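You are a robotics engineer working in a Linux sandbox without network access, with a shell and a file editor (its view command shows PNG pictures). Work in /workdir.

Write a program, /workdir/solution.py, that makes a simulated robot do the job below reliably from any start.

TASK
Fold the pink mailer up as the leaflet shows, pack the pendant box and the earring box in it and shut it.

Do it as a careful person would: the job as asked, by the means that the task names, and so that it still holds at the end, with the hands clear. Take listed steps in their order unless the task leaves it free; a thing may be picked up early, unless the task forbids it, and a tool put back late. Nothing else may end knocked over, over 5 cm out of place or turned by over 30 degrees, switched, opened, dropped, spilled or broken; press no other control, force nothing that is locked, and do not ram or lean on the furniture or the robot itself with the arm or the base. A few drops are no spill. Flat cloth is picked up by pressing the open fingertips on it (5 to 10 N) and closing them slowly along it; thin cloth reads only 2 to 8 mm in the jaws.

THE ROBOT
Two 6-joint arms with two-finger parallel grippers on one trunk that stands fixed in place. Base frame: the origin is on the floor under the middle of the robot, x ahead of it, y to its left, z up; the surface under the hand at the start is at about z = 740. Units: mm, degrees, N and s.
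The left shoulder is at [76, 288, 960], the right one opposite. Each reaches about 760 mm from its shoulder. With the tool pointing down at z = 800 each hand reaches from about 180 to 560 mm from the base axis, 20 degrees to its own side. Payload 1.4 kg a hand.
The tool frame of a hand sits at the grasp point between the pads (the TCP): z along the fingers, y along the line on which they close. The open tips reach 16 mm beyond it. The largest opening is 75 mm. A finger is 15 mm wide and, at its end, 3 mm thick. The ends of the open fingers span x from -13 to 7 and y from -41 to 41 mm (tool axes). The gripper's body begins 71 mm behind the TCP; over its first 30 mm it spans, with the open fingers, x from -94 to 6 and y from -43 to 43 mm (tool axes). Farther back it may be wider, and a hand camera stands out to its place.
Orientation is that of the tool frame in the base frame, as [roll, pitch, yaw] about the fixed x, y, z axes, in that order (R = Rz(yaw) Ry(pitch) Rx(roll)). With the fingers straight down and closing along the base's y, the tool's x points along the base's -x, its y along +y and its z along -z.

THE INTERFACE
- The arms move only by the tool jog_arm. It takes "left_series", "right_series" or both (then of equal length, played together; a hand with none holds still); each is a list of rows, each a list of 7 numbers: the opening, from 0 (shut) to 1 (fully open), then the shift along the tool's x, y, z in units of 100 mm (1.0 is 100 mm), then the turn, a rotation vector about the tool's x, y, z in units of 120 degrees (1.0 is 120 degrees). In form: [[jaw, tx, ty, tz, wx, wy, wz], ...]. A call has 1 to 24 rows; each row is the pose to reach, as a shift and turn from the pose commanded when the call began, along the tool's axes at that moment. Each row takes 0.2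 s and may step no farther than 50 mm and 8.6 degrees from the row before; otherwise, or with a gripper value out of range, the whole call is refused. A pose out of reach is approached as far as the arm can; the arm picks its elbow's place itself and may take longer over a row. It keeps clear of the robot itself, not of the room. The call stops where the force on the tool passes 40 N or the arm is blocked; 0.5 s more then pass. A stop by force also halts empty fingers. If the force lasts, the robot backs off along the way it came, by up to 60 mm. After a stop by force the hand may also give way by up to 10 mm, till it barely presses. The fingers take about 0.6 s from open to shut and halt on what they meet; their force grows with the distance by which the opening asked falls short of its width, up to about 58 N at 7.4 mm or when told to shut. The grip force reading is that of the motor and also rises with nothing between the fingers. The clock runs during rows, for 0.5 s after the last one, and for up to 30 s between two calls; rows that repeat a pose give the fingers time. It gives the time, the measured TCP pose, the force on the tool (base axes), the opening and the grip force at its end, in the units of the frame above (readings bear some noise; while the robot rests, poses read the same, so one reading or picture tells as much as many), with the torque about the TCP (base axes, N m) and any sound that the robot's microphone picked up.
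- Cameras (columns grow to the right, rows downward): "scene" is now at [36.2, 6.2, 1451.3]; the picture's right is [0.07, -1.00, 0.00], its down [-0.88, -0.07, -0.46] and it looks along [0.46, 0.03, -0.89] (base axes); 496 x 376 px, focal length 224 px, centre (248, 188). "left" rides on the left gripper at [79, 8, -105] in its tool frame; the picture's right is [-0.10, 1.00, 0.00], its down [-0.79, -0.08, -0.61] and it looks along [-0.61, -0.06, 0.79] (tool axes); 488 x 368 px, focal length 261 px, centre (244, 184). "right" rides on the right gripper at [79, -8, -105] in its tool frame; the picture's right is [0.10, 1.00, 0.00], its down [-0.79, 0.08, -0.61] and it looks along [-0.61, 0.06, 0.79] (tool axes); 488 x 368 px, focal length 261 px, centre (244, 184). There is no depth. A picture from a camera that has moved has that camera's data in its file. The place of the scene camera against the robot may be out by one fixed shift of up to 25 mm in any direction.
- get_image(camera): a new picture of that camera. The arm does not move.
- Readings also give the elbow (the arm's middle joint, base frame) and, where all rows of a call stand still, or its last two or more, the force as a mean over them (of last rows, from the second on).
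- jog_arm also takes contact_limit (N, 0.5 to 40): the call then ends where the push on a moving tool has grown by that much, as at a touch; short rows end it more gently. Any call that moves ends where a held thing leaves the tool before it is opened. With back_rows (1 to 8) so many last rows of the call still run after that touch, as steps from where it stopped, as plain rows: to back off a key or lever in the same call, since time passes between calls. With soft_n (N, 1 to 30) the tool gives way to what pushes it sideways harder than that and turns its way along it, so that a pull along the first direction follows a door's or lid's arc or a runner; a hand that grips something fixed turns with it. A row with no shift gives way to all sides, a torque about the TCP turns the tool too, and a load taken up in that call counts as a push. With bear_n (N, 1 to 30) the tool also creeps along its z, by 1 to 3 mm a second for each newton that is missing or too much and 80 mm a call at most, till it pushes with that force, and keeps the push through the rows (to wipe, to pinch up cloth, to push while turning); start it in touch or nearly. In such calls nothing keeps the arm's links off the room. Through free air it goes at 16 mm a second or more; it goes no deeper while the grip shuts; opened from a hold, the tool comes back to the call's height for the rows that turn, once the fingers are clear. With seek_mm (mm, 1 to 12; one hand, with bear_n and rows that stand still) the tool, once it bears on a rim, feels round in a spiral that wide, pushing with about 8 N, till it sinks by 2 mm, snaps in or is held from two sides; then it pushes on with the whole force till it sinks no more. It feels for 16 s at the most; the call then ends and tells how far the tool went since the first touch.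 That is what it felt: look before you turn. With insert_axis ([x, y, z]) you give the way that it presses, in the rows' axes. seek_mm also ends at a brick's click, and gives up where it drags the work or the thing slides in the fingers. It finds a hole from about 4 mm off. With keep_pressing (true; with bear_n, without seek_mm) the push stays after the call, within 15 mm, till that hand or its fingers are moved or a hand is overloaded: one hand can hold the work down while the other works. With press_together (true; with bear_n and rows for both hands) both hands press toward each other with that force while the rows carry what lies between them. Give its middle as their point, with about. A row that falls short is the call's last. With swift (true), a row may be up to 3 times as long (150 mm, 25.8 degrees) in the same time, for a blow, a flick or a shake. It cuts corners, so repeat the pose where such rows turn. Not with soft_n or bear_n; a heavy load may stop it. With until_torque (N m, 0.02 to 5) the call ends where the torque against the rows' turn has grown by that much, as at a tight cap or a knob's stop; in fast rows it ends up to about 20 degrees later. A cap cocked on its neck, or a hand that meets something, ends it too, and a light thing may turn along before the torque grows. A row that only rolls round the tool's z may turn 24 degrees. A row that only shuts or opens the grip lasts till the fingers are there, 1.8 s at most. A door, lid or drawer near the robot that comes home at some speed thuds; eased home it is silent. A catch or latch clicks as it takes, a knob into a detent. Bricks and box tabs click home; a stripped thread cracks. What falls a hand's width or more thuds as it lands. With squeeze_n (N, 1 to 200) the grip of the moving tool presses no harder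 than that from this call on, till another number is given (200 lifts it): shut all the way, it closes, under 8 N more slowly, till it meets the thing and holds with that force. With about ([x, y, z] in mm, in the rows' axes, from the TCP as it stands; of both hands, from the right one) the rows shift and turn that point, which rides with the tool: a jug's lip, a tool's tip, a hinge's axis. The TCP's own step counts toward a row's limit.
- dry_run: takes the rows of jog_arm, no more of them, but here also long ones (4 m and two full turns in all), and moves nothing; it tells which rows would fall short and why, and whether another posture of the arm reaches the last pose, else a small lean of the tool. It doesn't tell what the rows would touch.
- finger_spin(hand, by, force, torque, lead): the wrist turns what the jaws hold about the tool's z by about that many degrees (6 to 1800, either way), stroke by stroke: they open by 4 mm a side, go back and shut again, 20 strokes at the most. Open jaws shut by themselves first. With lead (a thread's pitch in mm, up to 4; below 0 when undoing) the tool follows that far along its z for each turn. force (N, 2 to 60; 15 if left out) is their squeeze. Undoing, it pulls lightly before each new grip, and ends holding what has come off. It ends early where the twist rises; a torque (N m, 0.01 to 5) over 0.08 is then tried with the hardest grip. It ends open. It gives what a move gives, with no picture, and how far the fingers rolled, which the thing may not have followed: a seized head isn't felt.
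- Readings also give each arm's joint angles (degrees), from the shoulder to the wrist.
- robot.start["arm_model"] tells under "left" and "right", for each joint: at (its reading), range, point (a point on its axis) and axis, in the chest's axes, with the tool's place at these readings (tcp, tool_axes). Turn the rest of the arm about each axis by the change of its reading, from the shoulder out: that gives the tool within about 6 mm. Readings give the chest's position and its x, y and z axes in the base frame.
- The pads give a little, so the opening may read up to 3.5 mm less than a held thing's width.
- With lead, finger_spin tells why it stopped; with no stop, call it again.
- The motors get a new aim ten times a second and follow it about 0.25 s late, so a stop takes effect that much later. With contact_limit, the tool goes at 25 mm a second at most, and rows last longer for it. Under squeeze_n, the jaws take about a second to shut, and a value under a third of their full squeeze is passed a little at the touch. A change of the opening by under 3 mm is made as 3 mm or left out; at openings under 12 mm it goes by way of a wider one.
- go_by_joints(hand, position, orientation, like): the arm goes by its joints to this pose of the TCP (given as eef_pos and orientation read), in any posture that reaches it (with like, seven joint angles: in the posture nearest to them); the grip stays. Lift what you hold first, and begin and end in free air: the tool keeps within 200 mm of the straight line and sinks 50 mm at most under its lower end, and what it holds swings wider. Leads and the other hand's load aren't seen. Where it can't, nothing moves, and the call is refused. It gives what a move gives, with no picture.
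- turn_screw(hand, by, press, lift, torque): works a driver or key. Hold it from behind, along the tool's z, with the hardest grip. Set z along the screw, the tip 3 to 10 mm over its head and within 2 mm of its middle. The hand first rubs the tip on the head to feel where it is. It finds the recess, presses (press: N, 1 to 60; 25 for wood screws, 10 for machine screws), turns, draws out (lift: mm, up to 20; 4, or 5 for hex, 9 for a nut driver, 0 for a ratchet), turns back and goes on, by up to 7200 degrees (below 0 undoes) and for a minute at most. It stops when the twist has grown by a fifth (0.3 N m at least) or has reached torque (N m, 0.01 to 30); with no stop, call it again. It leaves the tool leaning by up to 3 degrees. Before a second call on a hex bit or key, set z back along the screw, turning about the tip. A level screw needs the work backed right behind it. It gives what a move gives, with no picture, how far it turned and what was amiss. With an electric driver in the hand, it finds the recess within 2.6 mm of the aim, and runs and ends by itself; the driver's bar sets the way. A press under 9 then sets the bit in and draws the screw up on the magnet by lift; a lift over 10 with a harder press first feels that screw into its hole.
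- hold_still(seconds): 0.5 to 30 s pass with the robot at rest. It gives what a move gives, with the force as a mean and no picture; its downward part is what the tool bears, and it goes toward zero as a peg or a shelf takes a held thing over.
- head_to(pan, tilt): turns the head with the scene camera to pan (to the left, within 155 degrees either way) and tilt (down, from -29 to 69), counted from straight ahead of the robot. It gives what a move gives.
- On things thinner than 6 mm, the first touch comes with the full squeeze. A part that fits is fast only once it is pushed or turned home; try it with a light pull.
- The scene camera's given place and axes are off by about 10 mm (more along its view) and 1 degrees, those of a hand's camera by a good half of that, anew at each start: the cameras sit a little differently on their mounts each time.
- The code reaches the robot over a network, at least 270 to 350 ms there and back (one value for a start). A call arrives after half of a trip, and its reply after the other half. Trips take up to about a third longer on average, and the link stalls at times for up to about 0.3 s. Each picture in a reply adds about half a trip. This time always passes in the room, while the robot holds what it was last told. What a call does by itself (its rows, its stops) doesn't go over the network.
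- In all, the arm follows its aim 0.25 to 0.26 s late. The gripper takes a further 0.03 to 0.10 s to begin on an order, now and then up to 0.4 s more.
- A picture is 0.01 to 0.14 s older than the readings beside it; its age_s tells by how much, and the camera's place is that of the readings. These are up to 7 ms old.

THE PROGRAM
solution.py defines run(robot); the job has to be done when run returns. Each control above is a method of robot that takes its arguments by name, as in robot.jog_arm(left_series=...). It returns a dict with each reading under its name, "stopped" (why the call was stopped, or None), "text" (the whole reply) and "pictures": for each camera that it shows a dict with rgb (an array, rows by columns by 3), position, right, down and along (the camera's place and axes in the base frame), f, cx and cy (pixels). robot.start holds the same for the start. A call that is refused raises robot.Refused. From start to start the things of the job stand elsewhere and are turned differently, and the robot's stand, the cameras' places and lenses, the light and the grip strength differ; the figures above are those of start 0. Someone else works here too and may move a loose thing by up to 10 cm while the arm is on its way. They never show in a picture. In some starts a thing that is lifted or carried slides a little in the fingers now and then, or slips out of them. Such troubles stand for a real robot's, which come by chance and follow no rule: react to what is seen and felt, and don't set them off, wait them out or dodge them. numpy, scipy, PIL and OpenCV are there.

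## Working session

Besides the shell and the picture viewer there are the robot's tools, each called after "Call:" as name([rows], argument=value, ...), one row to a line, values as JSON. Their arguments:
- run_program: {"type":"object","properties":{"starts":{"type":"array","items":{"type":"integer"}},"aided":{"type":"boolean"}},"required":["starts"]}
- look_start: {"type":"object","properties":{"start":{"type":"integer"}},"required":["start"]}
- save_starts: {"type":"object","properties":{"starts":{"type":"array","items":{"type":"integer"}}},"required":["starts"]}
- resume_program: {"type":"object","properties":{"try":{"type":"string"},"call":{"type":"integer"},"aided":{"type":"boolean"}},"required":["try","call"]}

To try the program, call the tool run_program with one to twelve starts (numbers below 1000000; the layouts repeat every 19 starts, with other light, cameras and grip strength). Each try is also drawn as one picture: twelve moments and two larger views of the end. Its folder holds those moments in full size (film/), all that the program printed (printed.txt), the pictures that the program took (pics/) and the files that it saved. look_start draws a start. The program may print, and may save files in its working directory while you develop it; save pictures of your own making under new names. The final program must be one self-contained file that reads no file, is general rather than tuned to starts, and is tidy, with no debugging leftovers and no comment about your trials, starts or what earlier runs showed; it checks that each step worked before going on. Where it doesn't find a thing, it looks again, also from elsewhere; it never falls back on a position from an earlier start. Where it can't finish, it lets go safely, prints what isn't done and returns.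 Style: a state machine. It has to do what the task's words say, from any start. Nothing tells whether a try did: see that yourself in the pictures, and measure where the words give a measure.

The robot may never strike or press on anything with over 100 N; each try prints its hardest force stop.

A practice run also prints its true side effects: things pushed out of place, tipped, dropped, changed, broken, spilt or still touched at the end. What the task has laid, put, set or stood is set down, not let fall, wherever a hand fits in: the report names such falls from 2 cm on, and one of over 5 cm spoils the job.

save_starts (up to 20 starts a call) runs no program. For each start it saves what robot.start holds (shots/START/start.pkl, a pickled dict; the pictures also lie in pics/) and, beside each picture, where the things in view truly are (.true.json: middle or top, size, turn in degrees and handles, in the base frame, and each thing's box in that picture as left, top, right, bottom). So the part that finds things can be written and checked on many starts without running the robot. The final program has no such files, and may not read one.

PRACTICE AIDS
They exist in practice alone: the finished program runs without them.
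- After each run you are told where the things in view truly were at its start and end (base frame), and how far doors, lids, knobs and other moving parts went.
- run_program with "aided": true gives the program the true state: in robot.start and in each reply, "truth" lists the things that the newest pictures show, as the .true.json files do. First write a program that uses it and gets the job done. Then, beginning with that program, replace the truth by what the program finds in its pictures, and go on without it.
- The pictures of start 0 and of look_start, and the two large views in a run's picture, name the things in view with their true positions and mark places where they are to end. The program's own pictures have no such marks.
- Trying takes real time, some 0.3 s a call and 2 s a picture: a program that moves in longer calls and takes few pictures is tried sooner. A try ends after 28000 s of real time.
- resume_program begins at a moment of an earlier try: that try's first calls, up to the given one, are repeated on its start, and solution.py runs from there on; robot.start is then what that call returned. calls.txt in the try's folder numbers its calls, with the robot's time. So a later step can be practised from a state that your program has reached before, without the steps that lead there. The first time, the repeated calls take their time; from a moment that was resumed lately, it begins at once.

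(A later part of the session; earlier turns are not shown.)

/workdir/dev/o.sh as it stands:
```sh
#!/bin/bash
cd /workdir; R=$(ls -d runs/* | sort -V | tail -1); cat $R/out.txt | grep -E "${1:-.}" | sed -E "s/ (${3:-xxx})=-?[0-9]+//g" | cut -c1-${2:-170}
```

Call:
resume_program(try="110_start12", call=199, aided=true)

```text
start 12: the program ran to its end; ended at 646 s after 48 calls; force stops 0; side effects: mailer flap is still touched; mailer right side is still touched; mailer right dust is still touched; picture: runs/124_start12/film.png
truly, at the start (base frame, mm): pink mailer middle [290.0, 248.0, 741.0], turned -66.0 degrees; pendant box middle [371.0, -163.0, 757.0], turned -172.0 degrees; pink mailer inside top [293.0, 249.0, 743.0], turned -66.0 degrees; earring box middle [357.0, -59.0, 757.0], turned -172.0 degrees; pink mailer back wall middle [368.0, 282.0, 741.0], turned to -0.0 degrees (shut 90.0, open 0.0); pink mailer front wall middle [212.0, 213.0, 741.0], turned to 0.0 degrees (shut 90.0, open 0.0); order board middle [364.0, -114.0, 744.0], turned -172.0 degrees; pink mailer left outer wall middle [242.0, 358.0, 741.0], turned to -0.0 degrees (shut 90.0, open 0.0); pink mailer right outer wall middle [338.0, 138.0, 741.0], turned to -0.0 degrees (shut 90.0, open 0.0); pink mailer left back ear middle [323.0, 381.0, 741.0], turned to 0.0 degrees (shut 90.0, open 0.0); pink mailer right back ear middle [410.0, 182.0, 741.0], turned to 0.0 degrees (shut 90.0, open 0.0); pink mailer right inner wall middle [365.0, 74.0, 741.0], turned to 0.0 degrees (shut 90.0, open 0.0); pink mailer left front ear middle [169.0, 314.0, 741.0], turned to -0.0 degrees (shut 90.0, open 0.0); pink mailer right front ear middle [256.0, 114.0, 741.0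], turned to -0.0 degrees (shut 90.0, open 0.0); pink mailer left wall top middle [228.0, 390.0, 741.0], turned to 0.0 degrees (shut 90.0, open 0.0); pink mailer lid middle [445.0, 315.0, 741.0], turned to -0.0 degrees (shut 90.0, open 0.0)
truly, at the end (base frame, mm): pink mailer middle [345.0, 242.0, 781.0], turned -82.0 degrees; pendant box middle [371.0, -163.0, 757.0], turned -172.0 degrees; earring box middle [357.0, -59.0, 757.0], turned -172.0 degrees; pink mailer right wall top middle [365.0, 98.0, 741.0], turned to 1.2 degrees (shut 90.0, open 0.0); pink mailer right outer wall middle [360.0, 132.0, 741.0], turned to 26.6 degrees (shut 90.0, open 0.0); pink mailer right inner wall middle [370.0, 64.0, 742.0], turned to 0.0 degrees (shut 90.0, open 0.0); pink mailer right back ear middle [421.0, 146.0, 766.0], turned to -47.9 degrees (shut 90.0, open 0.0); pink mailer tuck flap middle [360.0, 158.0, 950.0], turned to -1.6 degrees (shut 90.0, open 0.0); pink mailer right front ear middle [289.0, 126.0, 758.0], turned to 30.7 degrees (shut 90.0, open 0.0); pink mailer right lid wing middle [403.0, 114.0, 843.0], turned to -47.9 degrees (shut 90.0, open 0.0); pink mailer left lid wing middle [356.0, 283.0, 923.0], turned to 18.2 degrees (shut 90.0, open 0.0); pink mailer lid middle [375.0, 196.0, 880.0], turned to -1.9 degrees (shut 90.0, open 0.0); pink mailer back wall middle [392.0, 234.0, 808.0], turned to 106.4 degrees (shut 90.0, open 0.0); pink mailer front wall middle [268.0, 223.0, 797.0], turned to 35.6 degrees (shut 90.0, open 0.0); pink mailer left back ear middle [396.0, 326.0, 857.0], turned to -44.3 degrees (shut 90.0, open 0.0); pink mailer left front ear middle [255.0, 320.0, 845.0], turned to -1.2 degrees (shut 90.0, open 0.0)
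truly, parts that move: pink mailer back wall turns from 90 (shut) to 0 (open) degrees: -0 at the start, -0.1 to 162.1 on the way, 106.4 at the end; pink mailer front wall turns from 90 (shut) to 0 (open) degrees: 0 at the start, 0 to 81.3 on the way, 35.6 at the end; pink mailer left outer wall turns from 90 (shut) to 0 (open) degrees: -0 at the start, -0 to 2.4 on the way, 0 at the end; pink mailer right outer wall turns from 90 (shut) to 0 (open) degrees: -0 at the start, -0.8 to 26.6 on the way, 26.6 at the end; pink mailer left back ear turns from 90 (shut) to 0 (open) degrees: 0 at the start, -77.3 to 0.2 on the way, -44.3 at the end; pink mailer right back ear turns from 90 (shut) to 0 (open) degrees: 0 at the start, -77.3 to 0.6 on the way, -47.9 at the end; pink mailer right inner wall turns from 90 (shut) to 0 (open) degrees: 0 at the start, 0 to 0.8 on the way, 0 at the end; pink mailer left front ear turns from 90 (shut) to 0 (open) degrees: -0 at the start, -1.3 to 0.2 on the way, -1.2 at the end
```

```bash
cd /workdir; dev/o.sh . 200; cat src/i_folds.py
```

```text
plan l cost [11 12 3 1 0 0 0 0 0 1 1] lean 24 to 20 cam 119
plan r cost [23] lean 24 to -80 cam 167
pin at [ 10. -143.]
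step 7 bw 142.4 lbe -12 rbe -12 L 1 fw 42 [-0. -3. 5.] [6.5, 1.7, 8.8] [-20. 20. 39.] [15. 19. 33.]
step 5 bw 149.8 lbe -30 rbe -30 L 1 fw 42 [1. -3. 5.] [6.7, -0.8, 20.8] [-26. 22. 35.] [-4. 21. 16.]
dwell bw 161.9 lbe -76 rbe -76 L -0 fw 42 [1. -3. 5.] [2.4, -0.1, 15.8] [-26. 22. 35.] [-4. 21. 16.]
dwell bw 162.1 lbe -77 rbe -77 L -0 fw 42 [1. -3. 5.] [1.8, -0.3, 14.7] [-26. 22. 35.] [-4. 21. 16.]
step 8 bw 110.2 lbe -44 rbe -44 L -0 fw 38 [-7. -3. 5.] [-1.8, 0.5, 0.6] [17. 20. 42.] [27. 21. 44.]
step 5 bw 160.6 lbe -72 rbe -72 L -0 fw 38 [1. -3. 5.] [6.1, -0.7, 14.1] [-4. 18. 15.] [-4. 21. 16.]
dwell bw 161.2 lbe -75 rbe -75 L 0 fw 38 [1. -3. 5.] [5.1, -1.1, 15.5] [-4. 18. 15.] [-4. 21. 16.]
dwell bw 161.2 lbe -75 rbe -75 L 0 fw 38 [1. -3. 5.] [4.6, -0.5, 15.0] [-4. 18. 15.] [-4. 21. 16.]
step 12 bw 99.9 lbe -44 rbe -44 L -0 fw 38 [-19. -2. 5.] [5.4, -0.7, -1.4] [75. 32. 73.] [74. 32. 74.]
look 0.145/95 0.137/78 0.275/48 at [368. 245. -5.] off [29.1 22.8 -11.8] fw=43(36) bw=98(106) lbe=-11(-44) lw=22(18) rfe=23(29) rbe=-11(-46) rw=0(-45) row=0(25)
le "solution.py", line 2563, in body s.clear('right'); s.push_back_wall('left', True); s.mailer = s.mailer.folded({"back wall": 90, "lid": 0, "left back ear": -11, "right back ear": -11}); s.look('lef
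END cpu 9 wall 71 calls 247
# ---------------------------------------------------------------- the folds

class Folds(Holds):
    """The strokes that fold the mailer. Each is done by one hand, while the other holds if need be."""

    # -- getting under the flat card

    def hook(self, hand, edge, azimuth, angle=30, press=20):
        """One fingertip pins the card behind a crease while the other draws the panel's edge up."""
        out, axis, half = heading(azimuth), heading(azimuth + 90), 37.0

        def aim(axes, swing=0, width=half, force=0, share=1.0, jaw=None):
            way = np.sign(axes[:, 1] @ out)
            pin = corner(axes, -EZ) * EX - way * width * EY
            point, axes = pin + way * width * (1 - share) * EY, turn(-swing * axis) @ axes
            place = vec(*edge, CARD) - 2 * half * out + axes @ (point - pin)
            return Aim(place, axes, 2 * width if jaw is None else jaw, -force * EZ, point)

        ways = list(itertools.product(range(-30, 31, 10), (90, -90)))
        starts = [turn(2.4 * axis) @ turn(tilt * out) @ tool(azimuth + side) for tilt, side in ways]
        axes = self.best(hand, [[aim(axes, swing, force=press) for swing in (0, angle)] for axes in starts],
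                         bias=[(tilt / 15) ** 2 for tilt, _ in ways])[0].axes
        feeler = aim(axes, -2, share=-1).moved(2.6 * EZ)
        self.approach(hand, feeler.moved(7 * out + 30 * EZ), feeler.moved(7 * out + 3 * EZ), within=1.2)
        self.move(least=3, **{hand: [feeler.moved(7 * out, force=-2.5 * EZ), feeler.moved(-3 * out, force=-2.5 * (EZ + out))]})
        shift = (self.where(hand, feeler.point) - feeler.place) * [1, 1, 0]
        self.move(least=2, **{hand: [aim(axes, force=force, share=share).moved(shift)
                                     for force, share in ((press / 2, .2), (press, .6))]})
        width = min(half, (self.grip(hand, 0, 7) or 70) / 2)
        self.move(step=24, **{hand: [aim(axes, swing, width, press, jaw=0).moved(shift) for swing in (0, angle)]})
        self.grip(hand, OPEN)
        self.move(**{hand: [aim(axes, .6 * angle).moved(shift), aim(axes, .5 * angle).moved(shift + 45 * EZ)]})

    def scoop(self, name, edge, depth, axes):
        """Aims that slip one finger under a panel's raised edge, tilt the panel and close on it."""
        jaw, edge, out, folds = 24, vec(*edge, 0), PANELS[name].outward, {name: 40}
        lower = corner(axes, -EZ) * EX - np.sign(axes[2, 1]) * jaw / 2 * EY
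        held = self.mailer.folded(folds).place(name, edge - depth * out + CARD / 2 * EZ)
        aim = Aim(edge + 7 * out + FINGER * abs(axes[2, 1]) * EZ, axes, jaw, point=lower)
        return [aim, aim.moved(-13 * out + 1.5 * EZ), Aim(held, axes, jaw, EZ - out, lower, folds),
                Aim(held, axes, CARD + 2, EZ - out, lower * EX, folds)]

    def lift(self, hand, name, edge, depth, wall, grips, force, squeeze, pins):
        """Slips under a hooked panel, grips it and swings it up with its wall.

        The best of the `grips` is taken: a skew at the start, and how far the card turns between the pads after that.
        """
        options = []
        for skew, twist in grips:
            aims = self.scoop(name, edge, depth, tool(180, 50, 90 * SIDE[hand]) @ turn(skew * EY))
            for angle, share in ((13, 1), (30, 1), (50, 1), (70, 1), (96, 1), (70, 0), (50, 0)):
                folds = {**aims[3].folds, wall: angle, **({"lid": 6} if wall == "back wall" else {})}
                aim = self.riding(aims[3], name, aims[3].folds, folds)
                aims.append(replace(aim, jaw=0, axes=aim.axes @ turn(twist * angle / 90 * EY),
                                    force=share * force * self.mailer.folded(folds).frames[name][0][:, 2]))
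            options.append(aims)
        aims = self.best(hand, options, [name])
        self.pin(OTHER[hand], pins, aims[2::2], wall, 100)
        self.approach(hand, aims[0].moved(25 * EZ), aims[0].moved(5 * EZ), within=1.2)
        self.move(least=4, **{hand: [aims[0].moved(-3 * EZ, force=-1.5 * EZ)]})
        shift = (self.where(hand, aims[0].point) - aims[0].place) * EZ
        self.move(least=2, **{hand: [aims[0].moved(shift + 2 * EZ)]})
        self.settle(hand, 1)
        self.move(step=4, least=2, **{hand: [aim.moved(shift) for aim in aims[1:4]]})
        self.grip(hand, 0, squeeze)
        self.move(step=10, **{hand: aims[4:]})
        self.move(least=3, **{hand: [replace(aims[-1], jaw=40), aims[-1].drawn_back(50, jaw=40)]})

    # -- the back and front walls

    def lift_back_wall(self):
        self.lift("left", "left lid wing", (180, 131.3), 25, "back wall",
                  itertools.product((-35, -25, -15, -5), (30, 45, 60, 75)), 2, 5, list(itertools.product((-45, -30, -15), (-45, -20, 0))))

    def lift_front_wall(self):
        self.lift("right", "right front ear", (-104, -130), 35, "front wall",
                  itertools.product((-10, 0, 10, 20), (-30, -45, -60, -75)), 4, 20, list(itertools.product((-5, 5), (45, 20, 0))))

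    def push_back_wall(self, hand, deep):
        """Pushes the back wall and lid over from behind; `deep`, so far that the wall stays upright afterwards."""
        s, start = SIDE[hand], self.mailer.folds["back wall"]

        def mark(angle, folds=None):
            point = np.interp(angle, (63, 75, 95, 115), (170, 150, 128, 109)), np.interp(angle, (63, 95, 115), (65, 42, 25))
            moment = np.interp(angle, (130, 150, 165), (140, 800, 950))
            return self.mark_on("back wall", angle, (point[0], s * point[1]), moment, folds=folds)

        angles = [*np.linspace(start + 15, 130, max(2, int((135 - start) / 17))), *((145, 158, 168) if deep else (140,))]
        marks = [mark(start).ahead()] + [mark(angle) for angle in angles]
        splayed = {f"{side} back ear": -42 for side in SIDE} if deep else {}
        out = [mark(angle, splayed) for angle in ((135, 112, 100) if deep else (115, 95, 78))]
        aims = self.plan(hand, marks + out[:2] + [out[2].ahead(25)], ["lid", "back wall", f"{hand} lid wing", f"{hand} back ear"])
        aims, out = aims[:-3], aims[-3:]
        self.pin(OTHER[hand], [(x, -s * y) for x, y in ((-10, 143), (10, 143))] + [(0, -s * 180)] * (not deep),
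                 aims, "back wall", angles[-1] + 3)
        self.approach(hand, aims[0], within=2.5)
        self.move(step=7, **{hand: aims[1:-2]})
        for _ in range(3):
            self.move(step=5, **{hand: [aims[-2], aims[-1].moved(5 * marks[-1].mailer.frames["back wall"][0][:, 0])]})
            if not deep or (self.where(hand, aims[-1].point) - aims[-1].place)[2] < 5:
                break
            self.move(step=8, **{hand: [aims[-4].pushing(2 * marks[-4].way)]})
        self.move(**{hand: [aim.slack() for aim in aims[-2:-1] + out]})

    def nudge_back_wall(self, hand):
        """Sets the back wall upright again, so that its ear lies within the side wall."""
        point = (104, SIDE[hand] * 62)
        marks = [self.mark_on("back wall", min(self.mailer.folds["back wall"], 88), point).ahead(12),
                 replace(self.mark_on("back wall", 96, point), force=2.5)]
        self.push(hand, marks, ["back wall", f"{hand} back ear"], 0)

    def fold_ear(self, hand, ear):
        start, point = self.mailer.folds[ear], (75 if "back" in ear else -82, SIDE[hand] * 124)
        angles = np.linspace(start + 15, 166, int((166 - start) / 17))
        marks = [self.mark_on(ear, start, point).ahead()] + [self.mark_on(ear, angle, point, 45) for angle in angles]
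        self.push(hand, marks, [ear], np.sum(angles < 92))

    def open_wing(self, hand):
        """Pushes a lid wing back flat, out of the way of the ear and the side wall."""
        wing = f"{hand} lid wing"
        start, point = self.mailer.folds[wing], (182, SIDE[hand] * 120)
        marks = [self.mark_on(wing, angle, point, 70, way=-1) for angle in (start, start - 15, -15, -35, -50)]
        self.push(hand, [marks[0].ahead()] + marks[1:], [wing], 1)

    # -- the side walls

    def on_side_wall(self, side, x, outer, rolled, radius, lean, out, jaw, force, finger):
        """An aim with the inner face of one finger on the inner wall, `radius` mm from its crease."""
        s, folds = SIDE[side], dict(zip(side_wall(side), (outer, rolled / 2, rolled / 2)))
        axes, shift = self.mailer.folded(folds).frames[f"{side} inner wall"]
        return Aim(shift + axes @ vec(x, s * (INNER_HINGE + radius), 0), turn(-s * out * EX) @ tool(180, lean, 180), jaw,
                   force * axes[:, 2], vec(2, finger * s * jaw / 2, 0), folds)

    def raise_side_wall(self, hand):
        """While the other hand lifts the mailer a little, slips a finger under the side wall, and then raises it."""
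        other, options = OTHER[hand], []
        for x, lean in itertools.product((-10, 0), (20, 26, 32, 38)):
            under = self.on_side_wall(hand, x, 0, 0, 46, 0, 52, 44, 0, 1).moved(8 * EZ)
            stages = ((12, 22, 0, 52), (30, 24, .3, 50), (50, 24, .6, 44), (70, 24, 1, 36), (90, 26, 1, 30), (90, 55, 1, 26))
            options.append([under.moved(28 * SIDE[hand] * EY), under]
                           + [self.on_side_wall(hand, x, outer, rolled, 44, share * lean, out, 26, .8, 1)
                              for outer, rolled, share, out in stages])
        aims = self.best(hand, options, side_wall(hand) + ears(hand))
        self.approach(hand, aims[0].moved(20 * EZ), aims[0])
        held = self.now(other)
        self.move(least=3, **{other: [held, held.moved(22 * EZ)]})
        self.settle(other, 2)
        self.move(step=8, **{hand: aims[1:2]})
        self.move(least=3, **{other: [held, held.pushing(self.holds[other].force)]})
        self.move(step=10, **{hand: aims[2:]})
        self.move(**{hand: [aim.slack() for aim in (aims[-2], aims[-3], aims[-3].drawn_back(45))]})

    def roll_side_wall(self, hand, from_above):
        """Rolls the inner wall over the ears between the open jaws, unless it lies there, and squeezes it in."""
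        s, names, options = SIDE[hand], side_wall(hand), []
        outer, top, inner = (self.mailer.folds[name] for name in names)
        rolled, done = min(top + inner, 50), dict.fromkeys(names, 90)
        stages = ((min(outer, 70) - 12, rolled, 20, 0), (min(outer, 70) + 10, rolled, 20, .8), (90, rolled + 12, 15, 1),
                  (90, 65, 8, 1.7), (90, 90, 0, 2), (90, 112, 0, 2), (90, 135, 0, 2))
        for x, lean in itertools.product((-10, 0, 8), (24, 30, 36, 42)):
            astride = Aim(vec(x, s * WALL_MIDDLE, 32), tool(180, lean, 180), 70, point=2 * EX, folds=done)
            rolling = [self.on_side_wall(hand, x, a, b, 42, lean, out, 74, force, -1) for a, b, out, force in stages]
            low = replace(astride, place=vec(x, s * WALL_MIDDLE, 18), jaw=56, point=0 * EX, force=-15 * EZ)
            options.append(([astride.drawn_back(65)] if from_above else rolling) + [astride, low])
        *aims, low = self.best(hand, options, names + ears(hand))
        low = low.slack()
        self.approach(hand, aims[0], within=3)
        self.move(step=7, **{hand: aims[1:]})
        self.grip(hand, 0, 16)
        self.grip(hand, 56)
        self.move(step=5, **{hand: [low]})
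        if DOUBLE_WALL[0] < self.grip(hand, 0) < DOUBLE_WALL[1]:
            return self.seat_tabs(hand, replace(low, jaw=0), from_above)
        self.grip(hand, 70)
        self.move(**{hand: [low.drawn_back(75, jaw=70)]})

    def seat_tabs(self, hand, aim, stays):
        """The jaws hold the tabs over their slots. With the squeeze eased they slide down, and drag the tabs in.

        If they are not both in by then, and the wall stays rolled by itself, a press on its top drives them home.
        """
        clicks = self.clicks
        for squeeze, force in ((5, 21), (8, 26), (11, 30)):
            down = aim.moved(-8 * EZ, force=-force * EZ)
            self.grip(hand, 0, squeeze)
            self.move(least=8, **{hand: [down, down]})
            self.move(least=3, **{hand: [down.slack()]})
            if self.clicks >= clicks + 2:
                break
            self.grip(hand, 16)
            self.move(least=2, **{hand: [aim.moved(3 * EZ, jaw=16)]})
            self.grip(hand, 0)
        self.grip(hand, 30)
        self.move(**{hand: [aim.drawn_back(75, jaw=30)]})
        if self.clicks < clicks + 2 and (stays or self.clicks > clicks):
            top = Aim(vec(0, aim.place[1], WALL_TOP + 1), aim.axes, 3, point=corner(aim.axes, -EZ) * EX)
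            self.move(least=3, **{hand: [top.moved(14 * EZ)]})
            self.settle(hand, 1.5)
            self.move(least=3, **{hand: [top.pushing(-3 * EZ), top.pushing(-16 * EZ)]})
            self.move(least=3, **{hand: [top, top.moved(15 * EZ)]})

    # -- the lid

    def fold_tuck_flap(self, hand):
        """Grips the tuck flap from the side, and folds it over while it pulls the lid back against it."""
        s, name, depth, options = SIDE[hand], "tuck flap", 26, []
        axes, shift = self.mailer.frames[name]
        start = np.array([self.mailer.folds["lid"], self.mailer.folds[name]])
        stages = [(*(start + share * ((-33, 138) - start)), 4.5 * min(1, .3 + 1.5 * share))
                  for share in np.linspace(0, 1, 10)[1:]] + [(-20, 95, 1.5), (-10, 62, 0)]
        for skew, flip in itertools.product((0, 8, 16, 24, 32), (1, -1)):
            y, z = flip * EZ, vec(-sin(skew), -s * cos(skew), 0)
            aim = Aim(shift + axes @ vec(TUCK_HINGE + 33, s * (72.8 - depth), CARD / 2),
                      axes @ np.column_stack([np.cross(y, z), y, z]), 30)
            options.append([aim.drawn_back(depth + 20), aim] + [
                replace(self.riding(aim, name, {}, {"lid": lid, name: tuck}), jaw=0,
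                        force=-force * self.mailer.folded({"lid": lid}).frames["lid"][0][:, 2]) for lid, tuck, force in stages])
        aims = self.best(hand, options, [name, "lid", f"{hand} lid wing"])
        self.approach(hand, aims[0])
        self.move(step=8, **{hand: aims[1:2]})
        self.grip(hand, 0)
        self.move(**{hand: aims[2:]})
        self.move(least=3, **{hand: [replace(aims[-1], jaw=30), aims[-1].drawn_back(depth + 25, jaw=30)]})

    def fold_wing(self, hand):
        """Folds a lid wing over with one finger, and then pinches it flat on the lid to set its crease."""
        s, wing, options = SIDE[hand], f"{hand} lid wing", []
        start, lid = min(self.mailer.folds[wing], 60), self.mailer.folds["lid"]
        stages = [(start - 28, 0, 0), (start, 0, 0)] + [
            (angle, 1.8 + .4 * (angle > 100), np.interp(angle, (42, 125), (7, -2))) for angle in np.linspace(start + 20, 125, 6)]
        for lean, camera, spin in itertools.product((38, 46, 54, 62, 70, 78), (-90, 90), (0, -15, 15)):
            axes, aims = turn(spin * s * EZ) @ tool(camera, lean, 90 * s), []
            for angle, force, give in stages:
                mark = self.mark_on(wing, angle, (167, s * (WING_HINGE + 40)), folds={"lid": lid + give})
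                jaw = 74 if angle < 120 else 66
                point = vec(2, -np.sign(axes[0, 1]) * (jaw / 2 + np.interp(angle, (0, 60, 110), (6, 2, 0))), 0)
                aims.append(Aim(mark.place, axes, jaw, force * mark.way, point))
            pinch = Aim(self.mailer.place("lid", (166, s * 46, 4)), tool(camera, lean, 90 * s), 50, point=2 * EX)
            options.append(aims + [pinch, replace(pinch, jaw=6)])
        aims = self.best(hand, options, [wing, "lid"])[:-1]
        self.approach(hand, aims[0], within=2.5)
        self.drive(hand, aims[1:6])
        self.drive(hand, aims[6:])
        self.grip(hand, 0, 20)
        self.move(least=2, **{hand: [replace(aims[-1], jaw=0)]})
        self.grip(hand, 66)
        self.move(step=8, **{hand: [aim.slack() for aim in aims[-2:-5:-1] + [aims[-4].drawn_back(50)]]})

    def press_lid(self, hand, angle, force):
        start, point = self.mailer.folds["lid"], (205, SIDE[hand] * 10)
        angles = np.linspace(min(start + 13, angle - 3), angle, 4)
        marks = [self.mark_on("lid", start, point).ahead(12)] + [self.mark_on("lid", a, point, 190) for a in angles]
        return self.push(hand, marks[:-1] + [replace(marks[-1], force=force)], ["lid", "tuck flap"], 1)

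    def spanning(self, y, axes, lid, tuck, behind, ahead, press, push):
        """An aim with one fingertip on the lid and the other on the tuck flap, so many mm from their crease."""
        folds = {"lid": lid, "tuck flap": tuck}
        mailer = self.mailer.folded(folds)
        back = mailer.place("lid", (TUCK_HINGE - behind, y, 0))
        front = mailer.place("tuck flap", (TUCK_HINGE + ahead, y, 0))
        slope = turn(-atan2(back[2] - front[2], back[0] - front[0]) * EY)
        force, axes = mailer.frames["lid"][0] @ vec(-push, 0, press), slope @ axes
        return Aim((back + front) / 2, axes, norm(back - front), force, corner(axes, slope @ -EZ) * EX, folds)

    def by_one_finger(self, aim, finger, name, folds, point, force=0):
        """The aim with only its front finger (-1) or its rear one (1) on a panel, at a point of the flat blank."""
        axes, shift = self.mailer.folded(folds).frames[name]
        tip = aim.point + finger * np.sign(aim.axes[0, 1]) * aim.jaw / 2 * EY
        return Aim(shift + axes @ point, aim.axes, aim.jaw, force * axes[:, 2], tip, folds)

    def tuck_in(self, hand):
        """Spans the lid and the tuck flap with the jaws, bends the flap in and lowers it behind the front wall."""
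        s, lid, tuck, options = SIDE[hand], self.mailer.folds["lid"], self.mailer.folds["tuck flap"], []
        level = max(lid + 8, 84 - tuck / 2)
        stages = [(level, tuck + 5, 35, 43, 1, .5), (level - 2, 86, 34, 39, 1, 3), (47, 106, 33, 36, .3, 3.5),
                  (46, 122, 32, 33, .3, 3.5), (58, 122, 32, 32, 1.2, 3), (70, 122, 30, 30, 1.6, 1.5)]
        for camera, lean, y in itertools.product((90, -90), (0, 12, 24, 36), (0, 20 * s)):
            aims = [self.spanning(y, tool(camera, lean, 90 * s), *stage) for stage in stages]
            onto = [replace(self.by_one_finger(aims[0], -1, "tuck flap", {"lid": angle}, (TUCK_HINGE + 43, y, 0)), folds={})
                    for angle in (lid - 12, lid)]
            down = [self.by_one_finger(replace(aims[-1], jaw=jaw, axes=turn(back * EY) @ aims[-1].axes), 1, "lid",
                                       {"lid": angle, "tuck flap": 90}, (TUCK_HINGE - 30, y, 0), force)
                    for jaw, back, angle, force in ((46, 10, 72, 2), (60, 25, 76, 2.5), (60, 25, 90, 5))]
            options.append(onto + aims + down)
        aims = self.best(hand, options, ["lid", "tuck flap", "front wall"])
        self.approach(hand, aims[0])
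        self.move(step=6, **{hand: aims[1:3]})
        self.grip(hand, aims[2].jaw, 15)
        for aim in aims[3:6]:
            self.insist(12, 3, 3, **{hand: aim})
        self.move(step=3, least=5, **{hand: aims[6:]})
        self.move(step=8, least=3, **{hand: [aims[-1].slack(), aims[-1].slack().moved(45 * EZ)]})
```

View /workdir/runs/124_start12/film.png

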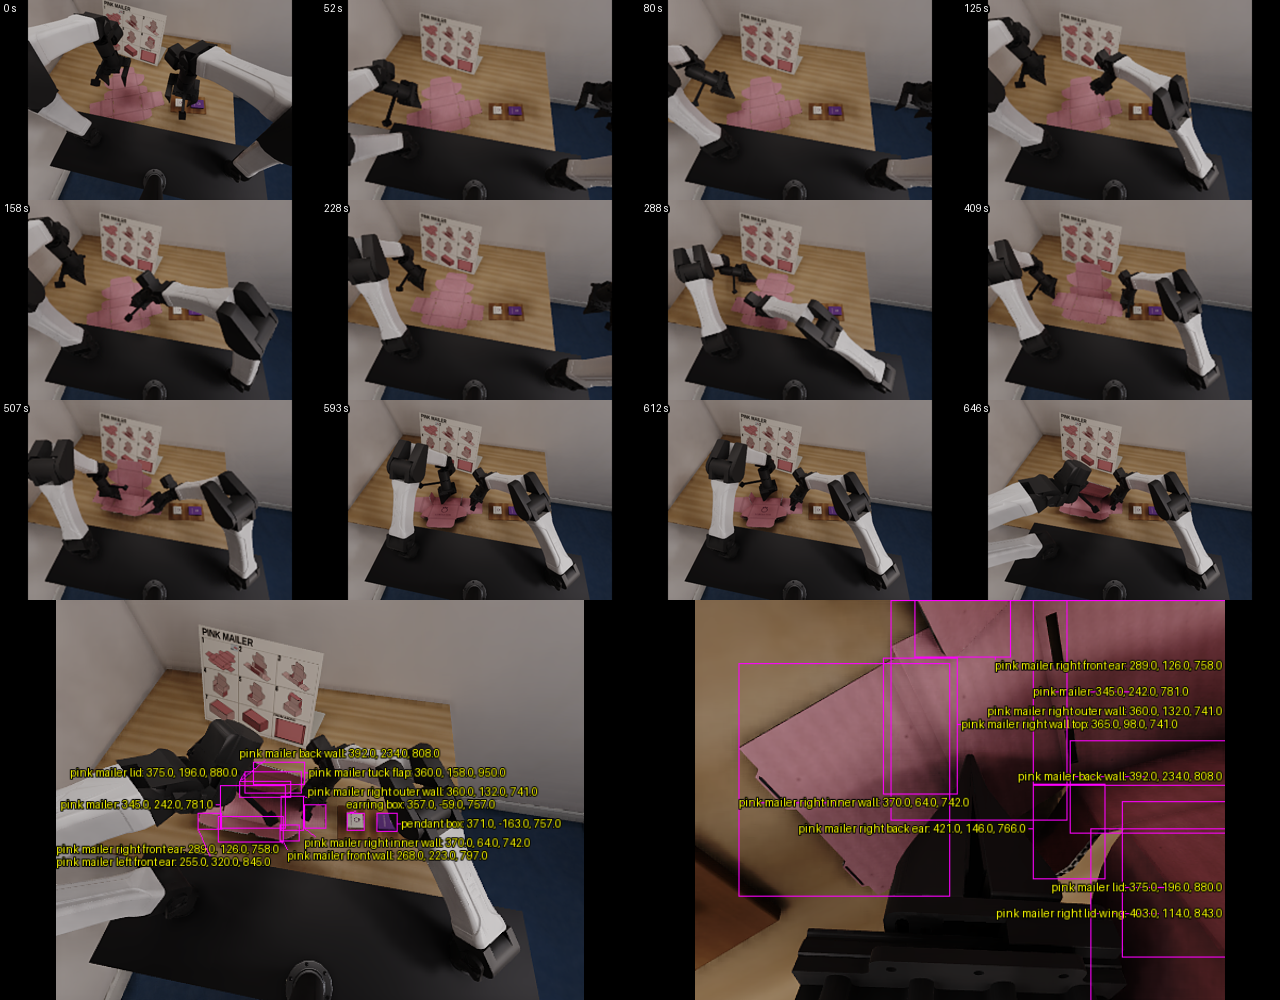

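```bash
cd /workdir; cat src/k_job.py; cat runs/124_start12/printed.txt | tail -5 | cut -c1-1500
```

```text
# ---------------------------------------------------------------- the state machine

MOST_ATTEMPTS = 5
LOOK, CREASE = "see how the mailer stands", "crease the back wall"


@dataclass
class Station:
    """A part of the table where the arms reach a group of folds well."""
    name: str
    x: tuple             # the least and the best distance ahead
    y: tuple             # the best and the most distance to the left
    depth: float         # the least distance from the table's edge
    room: float          # the least gap to the board and the boxes
    reach: float = 1e3   # the most distance from FAR_REACH

    def cost(self, x, y, front_edge):
        beyond = [self.x[0] - x, y - self.y[1], front_edge + self.depth - x, np.hypot(x - FAR_REACH[0], y - FAR_REACH[1]) - self.reach]
        return ((x - self.x[1]) / 25) ** 2 + ((y - self.y[0]) / 60) ** 2 + sum((np.maximum(b, 0) / 4) ** 2 for b in beyond)


FAR_REACH = (30, -60)  # the right hand lifts the front wall only while the mailer is near enough to this point
NEAR = Station("the back wall", (285, 310), (190, 260), 85, 30)
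FAR = Station("the front wall", (360, 385), (190, 250), 108, 30, 450)
RIGHT = Station("the right wall", (365, 385), (190, 240), 80, 45)
LEFT = Station("the left wall", (375, 390), (110, 135), 75, 25)
LAST = Station("the lid", (415, 425), (110, 160), 80, 25, 435)


@dataclass
class State:
    name: str
    hand: str                                    # the hand that acts
    act: Callable
    outcome: dict = field(default_factory=dict)  # how the creases that it changes should stand afterwards
    alone: bool = False                          # the other hand has to let go first
    checked: bool = True                         # a look follows
    lets_go: bool = True                         # the hand that acts has to let go first


class Job(Packing):
    """Goes from state to state. Which one is due follows from what was last seen and felt, so a failed one recurs."""

    def __init__(self, robot):
        super().__init__(robot)
        self.calibrated = self.creased = self.pressed = self.finished = False
        self.tabs = dict.fromkeys(SIDE, 0)  # how many tabs of each side wall have clicked into their slots
        self.attempts = Counter()
        self.unsure, self.last_hand = None, "left"

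    def run(self):
        while state := next(self.agenda(), None):
            self.attempts[state.name] += 1
            if self.attempts[state.name] > MOST_ATTEMPTS:
                return self.give_up(state)
            try:
                self.perform(state)
            except (Trouble, self.robot.Refused) as trouble:
                self.recover(state, trouble)
        print("The mailer is folded, packed and shut.")

    def perform(self, state):
        if state.checked:
            self.last_hand = state.hand
            self.unsure = {name: (min(angle, self.mailer.folds[name]) - 12, max(angle, self.mailer.folds[name]) + 12)
                           for name, angle in state.outcome.items() if name not in self.fixed}
        if self.calibrated and (state.alone or not self.holding(OTHER[state.hand])):
            self.clear(OTHER[state.hand])
        if state.lets_go:
            self.release(state.hand)
        state.act()
        self.mailer = self.mailer.folded(state.outcome)

    def recover(self, state, trouble):
        """Draws the hands that hold nothing out of the card, and checks where the mailer is.

        Where a state keeps failing, the holds are given up too, so that the mailer is placed and held anew.
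        """
        print(f"Could not {state.name}: {trouble}.")
        free = [hand for hand in SIDE if not self.holding(hand)]
        steps = [partial(self.withdraw, hand) for hand in free if self.mailer and not self.arms[hand].load]
        if isinstance(trouble, Crowded) or self.attempts[state.name] == 3:
            steps += [partial(self.park, hand) for hand in 2 * free]
        if self.attempts[state.name] == 3:
            steps += [partial(self.clear, hand) for hand in self.holds]
        if self.calibrated:
            steps.append(self.relocate)
            self.unsure = self.unsure or {}
        self.attempt(steps)

    def attempt(self, steps):
        for step in steps:
            with suppress(Trouble, self.robot.Refused):
                step()

    def withdraw(self, hand):
        arm, obstacles = self.arms[hand], self.obstacles(hand)
        for _ in range(2):
            if self.room(hand, arm.q[None], arm.opening, obstacles)[0] > 12:
                break
            aim = self.now(hand)
            self.move(least=2, **{hand: [aim]})
            self.grip(hand, min(OPEN, arm.opening + 16) if arm.opening > 2 else 0)
            aims = [aim.drawn_back(back, jaw=arm.jaw).moved(up * EZ) for back, up in ((45, 10), (25, 30), (0, 45))]
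            postures = np.array([self.posture(hand, aim) for aim in aims])
            room = np.minimum(self.room(hand, postures, arm.jaw, obstacles), 3 * joint_margin(postures))
            self.move(step=8, **{hand: [aims[np.argmax(np.minimum(room, 12) + [6, 3, 0])]]})

    def give_up(self, state):
        self.attempt([self.put_box_back] * bool(self.cargo) + [partial(self.clear, hand) for hand in 2 * list(SIDE)])
        left = [f"the {name} is not packed" for name in SLOTS if name not in self.packed] + ["the mailer is not shut"]
        print(f"Gave up trying to {state.name}; {', '.join(left)}.")

    # -- which state is due

    def agenda(self):
        """The states that remain, in their order. Only the first is acted on before the list is drawn up anew."""
        if not self.calibrated:
            yield State("survey the table", "left", self.prepare, checked=False)
        if self.unsure is not None:
            hand = OTHER[self.last_hand] if self.holding(self.last_hand) else self.last_hand
            yield State(LOOK, hand, partial(self.inspect, hand), alone=self.attempts[LOOK] > 1, checked=False)
        for hand in filter(self.slipped, SIDE):
            yield State(f"loosen the {hand} hand's slipped hold", hand, partial(self.release, hand))
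        if not self.creased:
            yield from self.end_walls()
        for side in ("right", "left"):
            if not self.latched(side):
                yield from self.side(side)
        if len(self.packed) < len(SLOTS):
            yield from self.boxes()
        if not (self.pressed and self.tucked() and self.mailer.folds["lid"] > 80):
            yield from self.lid()
        if self.holds:
            hand = next(iter(self.holds))
            yield State("let go", hand, partial(self.release, hand), {"lid": 90})
        if not self.finished:
            yield State("stand clear", "left", self.finish, checked=False)

    def end_walls(self):
        folds = self.mailer.folds
        if folds["back wall"] < 52:
            yield from self.placed(NEAR)
            if folds["back wall"] < 28:
                if folds["left lid wing"] < 6:
                    yield State("hook the left lid wing", "left", partial(self.hook, "left", (180, 131.3), 90),
                                {"left lid wing": 11}, True)
                yield State("lift the back wall", "left", self.lift_back_wall,
                            {"back wall": 42, "lid": 0, "left lid wing": 18}, True)
            yield State("push the back wall up", "left", partial(self.push_back_wall, "left", False),
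                        {"back wall": 70, "lid": 0}, True)
        if folds["front wall"] < 28:
            yield from self.placed(FAR)
            if folds["right front ear"] < 6:
                yield State("hook the right front ear", "left", partial(self.hook, "left", (-80, -135), -90),
                            {"right front ear": 11}, True)
            yield State("lift the front wall", "right", self.lift_front_wall,
                        {"front wall": 47, "right front ear": 18}, True)
        yield State(CREASE, "left", partial(self.push_back_wall, "left", True),
                    {"back wall": 90, "lid": 0, "left back ear": -28, "right back ear": -28}, True)

    def side(self, side):
        folds, other = self.mailer.folds, OTHER[side]
        if self.latched(other):
            yield from self.held(other, "wall")
        elif self.holding(other) != "clasp" or folds["front wall"] < 78:
            if folds[f"{side} outer wall"] < 5:
                yield from self.placed(RIGHT)
            yield State("clasp the front wall", other, partial(self.clasp, other), {"front wall": 89}, True)
        if folds[f"{side} outer wall"] < 28 and folds[f"{side} wall top"] + folds[f"{side} inner wall"] < 50:
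            if folds[f"{side} lid wing"] > 8:
                yield State(f"open the {side} lid wing", side, partial(self.open_wing, side), {f"{side} lid wing": -5})
            for ear in ears(side):
                if folds[ear] < 78:
                    yield State(f"fold the {ear} in", side, partial(self.fold_ear, side, ear),
                                {ear: 84, "back wall": folds["back wall"] - 4 * ("back" in ear)})
            if not self.latched(other) and folds["back wall"] < 84:
                yield State("set the back wall upright", side, partial(self.nudge_back_wall, side), {"back wall": 89})
            if self.latched(other):
                yield from self.placed(LEFT)
            yield State(f"raise the {side} wall", side, partial(self.raise_side_wall, side),
                        dict(zip(side_wall(side), (46, 11, 11))))
        yield State(f"roll the {side} wall", side, partial(self.latch, side), dict.fromkeys(side_wall(side), 90))

    def boxes(self):
        yield from self.placed(LAST)
        if self.cargo:
            yield State(f"put the {self.cargo[1]} in", self.cargo[0], partial(self.put_box, self.cargo[0]), alone=True)
        for name in SLOTS:
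            if name not in self.packed:
                hand = "left" if name in self.blocks and self.blocks[name].y > self.mailer.y + 90 else "right"
                yield State(f"pack the {name}", hand, partial(self.take_box, hand, name), {}, True, False)

    def lid(self):
        folds = self.mailer.folds
        if not self.holds:
            yield from self.placed(LAST)
        if not self.tucked() and (folds["tuck flap"] < 50 or folds["right lid wing"] < 83):
            yield from self.held("left", "wall")
            if folds["tuck flap"] < 50:
                yield State("fold the tuck flap", "right", partial(self.fold_tuck_flap, "right"), {"lid": -6, "tuck flap": 57})
            yield State("fold the right lid wing", "right", partial(self.fold_wing, "right"),
                        {"lid": folds["lid"], "right lid wing": 92})
        yield from self.held("right", "rim")
        if not self.tucked():
            if folds["left lid wing"] < 83:
                yield State("fold the left lid wing", "left", partial(self.fold_wing, "left"),
                            {"lid": folds["lid"], "left lid wing": 92})
            if folds["lid"] < 36:
                yield State("lower the lid", "left", partial(self.press_lid, "left", 84, 1.9), {"lid": 45})
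            yield State("tuck the flap in", "left", partial(self.tuck_in, "left"), {"lid": 88, "tuck flap": 90})
        yield State("press the lid shut", "left", self.shut, {"lid": 90, "tuck flap": 90})

    def held(self, hand, kind):
        if self.holding(hand) != kind:
            take = self.take_wall if kind == "wall" else self.take_rim
            yield State(f"hold the {hand} {kind}", hand, partial(take, hand), {}, self.holding(OTHER[hand]) != "clasp", False)

    def placed(self, station):
        name, goal = f"move the mailer to work on {station.name}", self.best_place(station)
        askew = abs(wrap(self.mailer.yaw)) > 5
        amiss = norm(goal.origin - self.mailer.origin) > 12 and self.unfit(station, self.mailer) > self.unfit(station, goal) + 4
        if (askew or amiss) and self.attempts[name] < MOST_ATTEMPTS:
            sides = [side for side in ("right", "left") if self.latched(side) and not self.arms[side].load
                     and self.mailer.folds[f"{side} lid wing"] < 45]
            if sides:
                hand = next((side for side in sides if self.holding(side) == "wall"), sides[-1 if self.mailer.y > 120 else 0])
                yield from self.held(hand, "wall")
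                yield State(name, hand, partial(self.drag, hand, goal), alone=True, lets_go=False)
            yield State(name, "left", partial(self.carry, goal), {}, True)

    def unfit(self, station, mailer):
        cramped = max(station.room - self.gap(mailer, SIZES), 0), max(14 - self.gap(mailer, ["leaflet"]), 0)
        return station.cost(mailer.x, mailer.y, self.front_edge) + sum((lack / 5) ** 2 for lack in cramped)

    def best_place(self, station):
        places = sorted(itertools.product(range(270, 480, 10), range(40, 290, 10)),
                        key=lambda place: station.cost(*place, self.front_edge))
        least, best = np.inf, None
        for place in itertools.takewhile(lambda place: station.cost(*place, self.front_edge) < least, places):
            mailer = Mailer(*place, 0, self.mailer.folds)
            if (unfit := self.unfit(station, mailer)) < least:
                least, best = unfit, mailer
        return best

    def latched(self, side):
        return self.tabs[side] >= 2 and self.rolled(side)

    def rolled(self, side):
        outer, top, inner = (self.mailer.folds[name] for name in side_wall(side))
        return outer > 72 and top + inner > 144

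    def tucked(self):
        """Left to itself the flap springs far back, so only behind the front wall does it stay bent in."""
        return self.mailer.folds["lid"] > 56 and self.mailer.folds["tuck flap"] > 80

    # -- actions

    def prepare(self):
        self.survey()
        self.calibrate()
        self.calibrated = True

    def inspect(self, hand):
        """Looks at the creases that are unsure. After a look that made no sense, all loose ones are, more each time."""
        slack, unsure = 25 * (self.attempts[LOOK] - 1), dict(self.unsure)
        for name, fold in self.mailer.folds.items():
            if slack and name not in self.fixed:
                low, high = unsure.get(name, (fold, fold))
                unsure[name] = max(min(low, fold - slack), -45), min(max(high, fold + slack), 140)
        self.look(hand, unsure)
        self.unsure, self.attempts[LOOK] = None, 0
        self.creased |= self.attempts[CREASE] > 0 and self.mailer.folds["back wall"] > 90.5 - 3 * self.attempts[CREASE]
        for side in filter(self.latched, SIDE):
            self.fixed.update(side_wall(side) + ears(side))
        if all(map(self.latched, SIDE)):
            self.fixed.update(("front wall", "back wall"))
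        self.mailer = self.mailer.folded(dict.fromkeys(self.fixed, 90))

    def latch(self, side):
        before = self.clicks - self.tabs[side] * self.rolled(side)
        self.unsure.update(zip(side_wall(side), ((0, 90), (0, 95), (0, 95))))
        try:
            self.roll_side_wall(side, self.rolled(side))
        finally:
            self.tabs[side] = self.clicks - before
        if self.tabs[side] < 2:
            raise Trouble(f"the tabs of the {side} wall have not clicked")
        self.unsure = {}

    def shut(self):
        self.pressed = self.press_lid("left", 91, 8) < 4

    def finish(self):
        self.clear(*SIDE)
        self.finished = True
```

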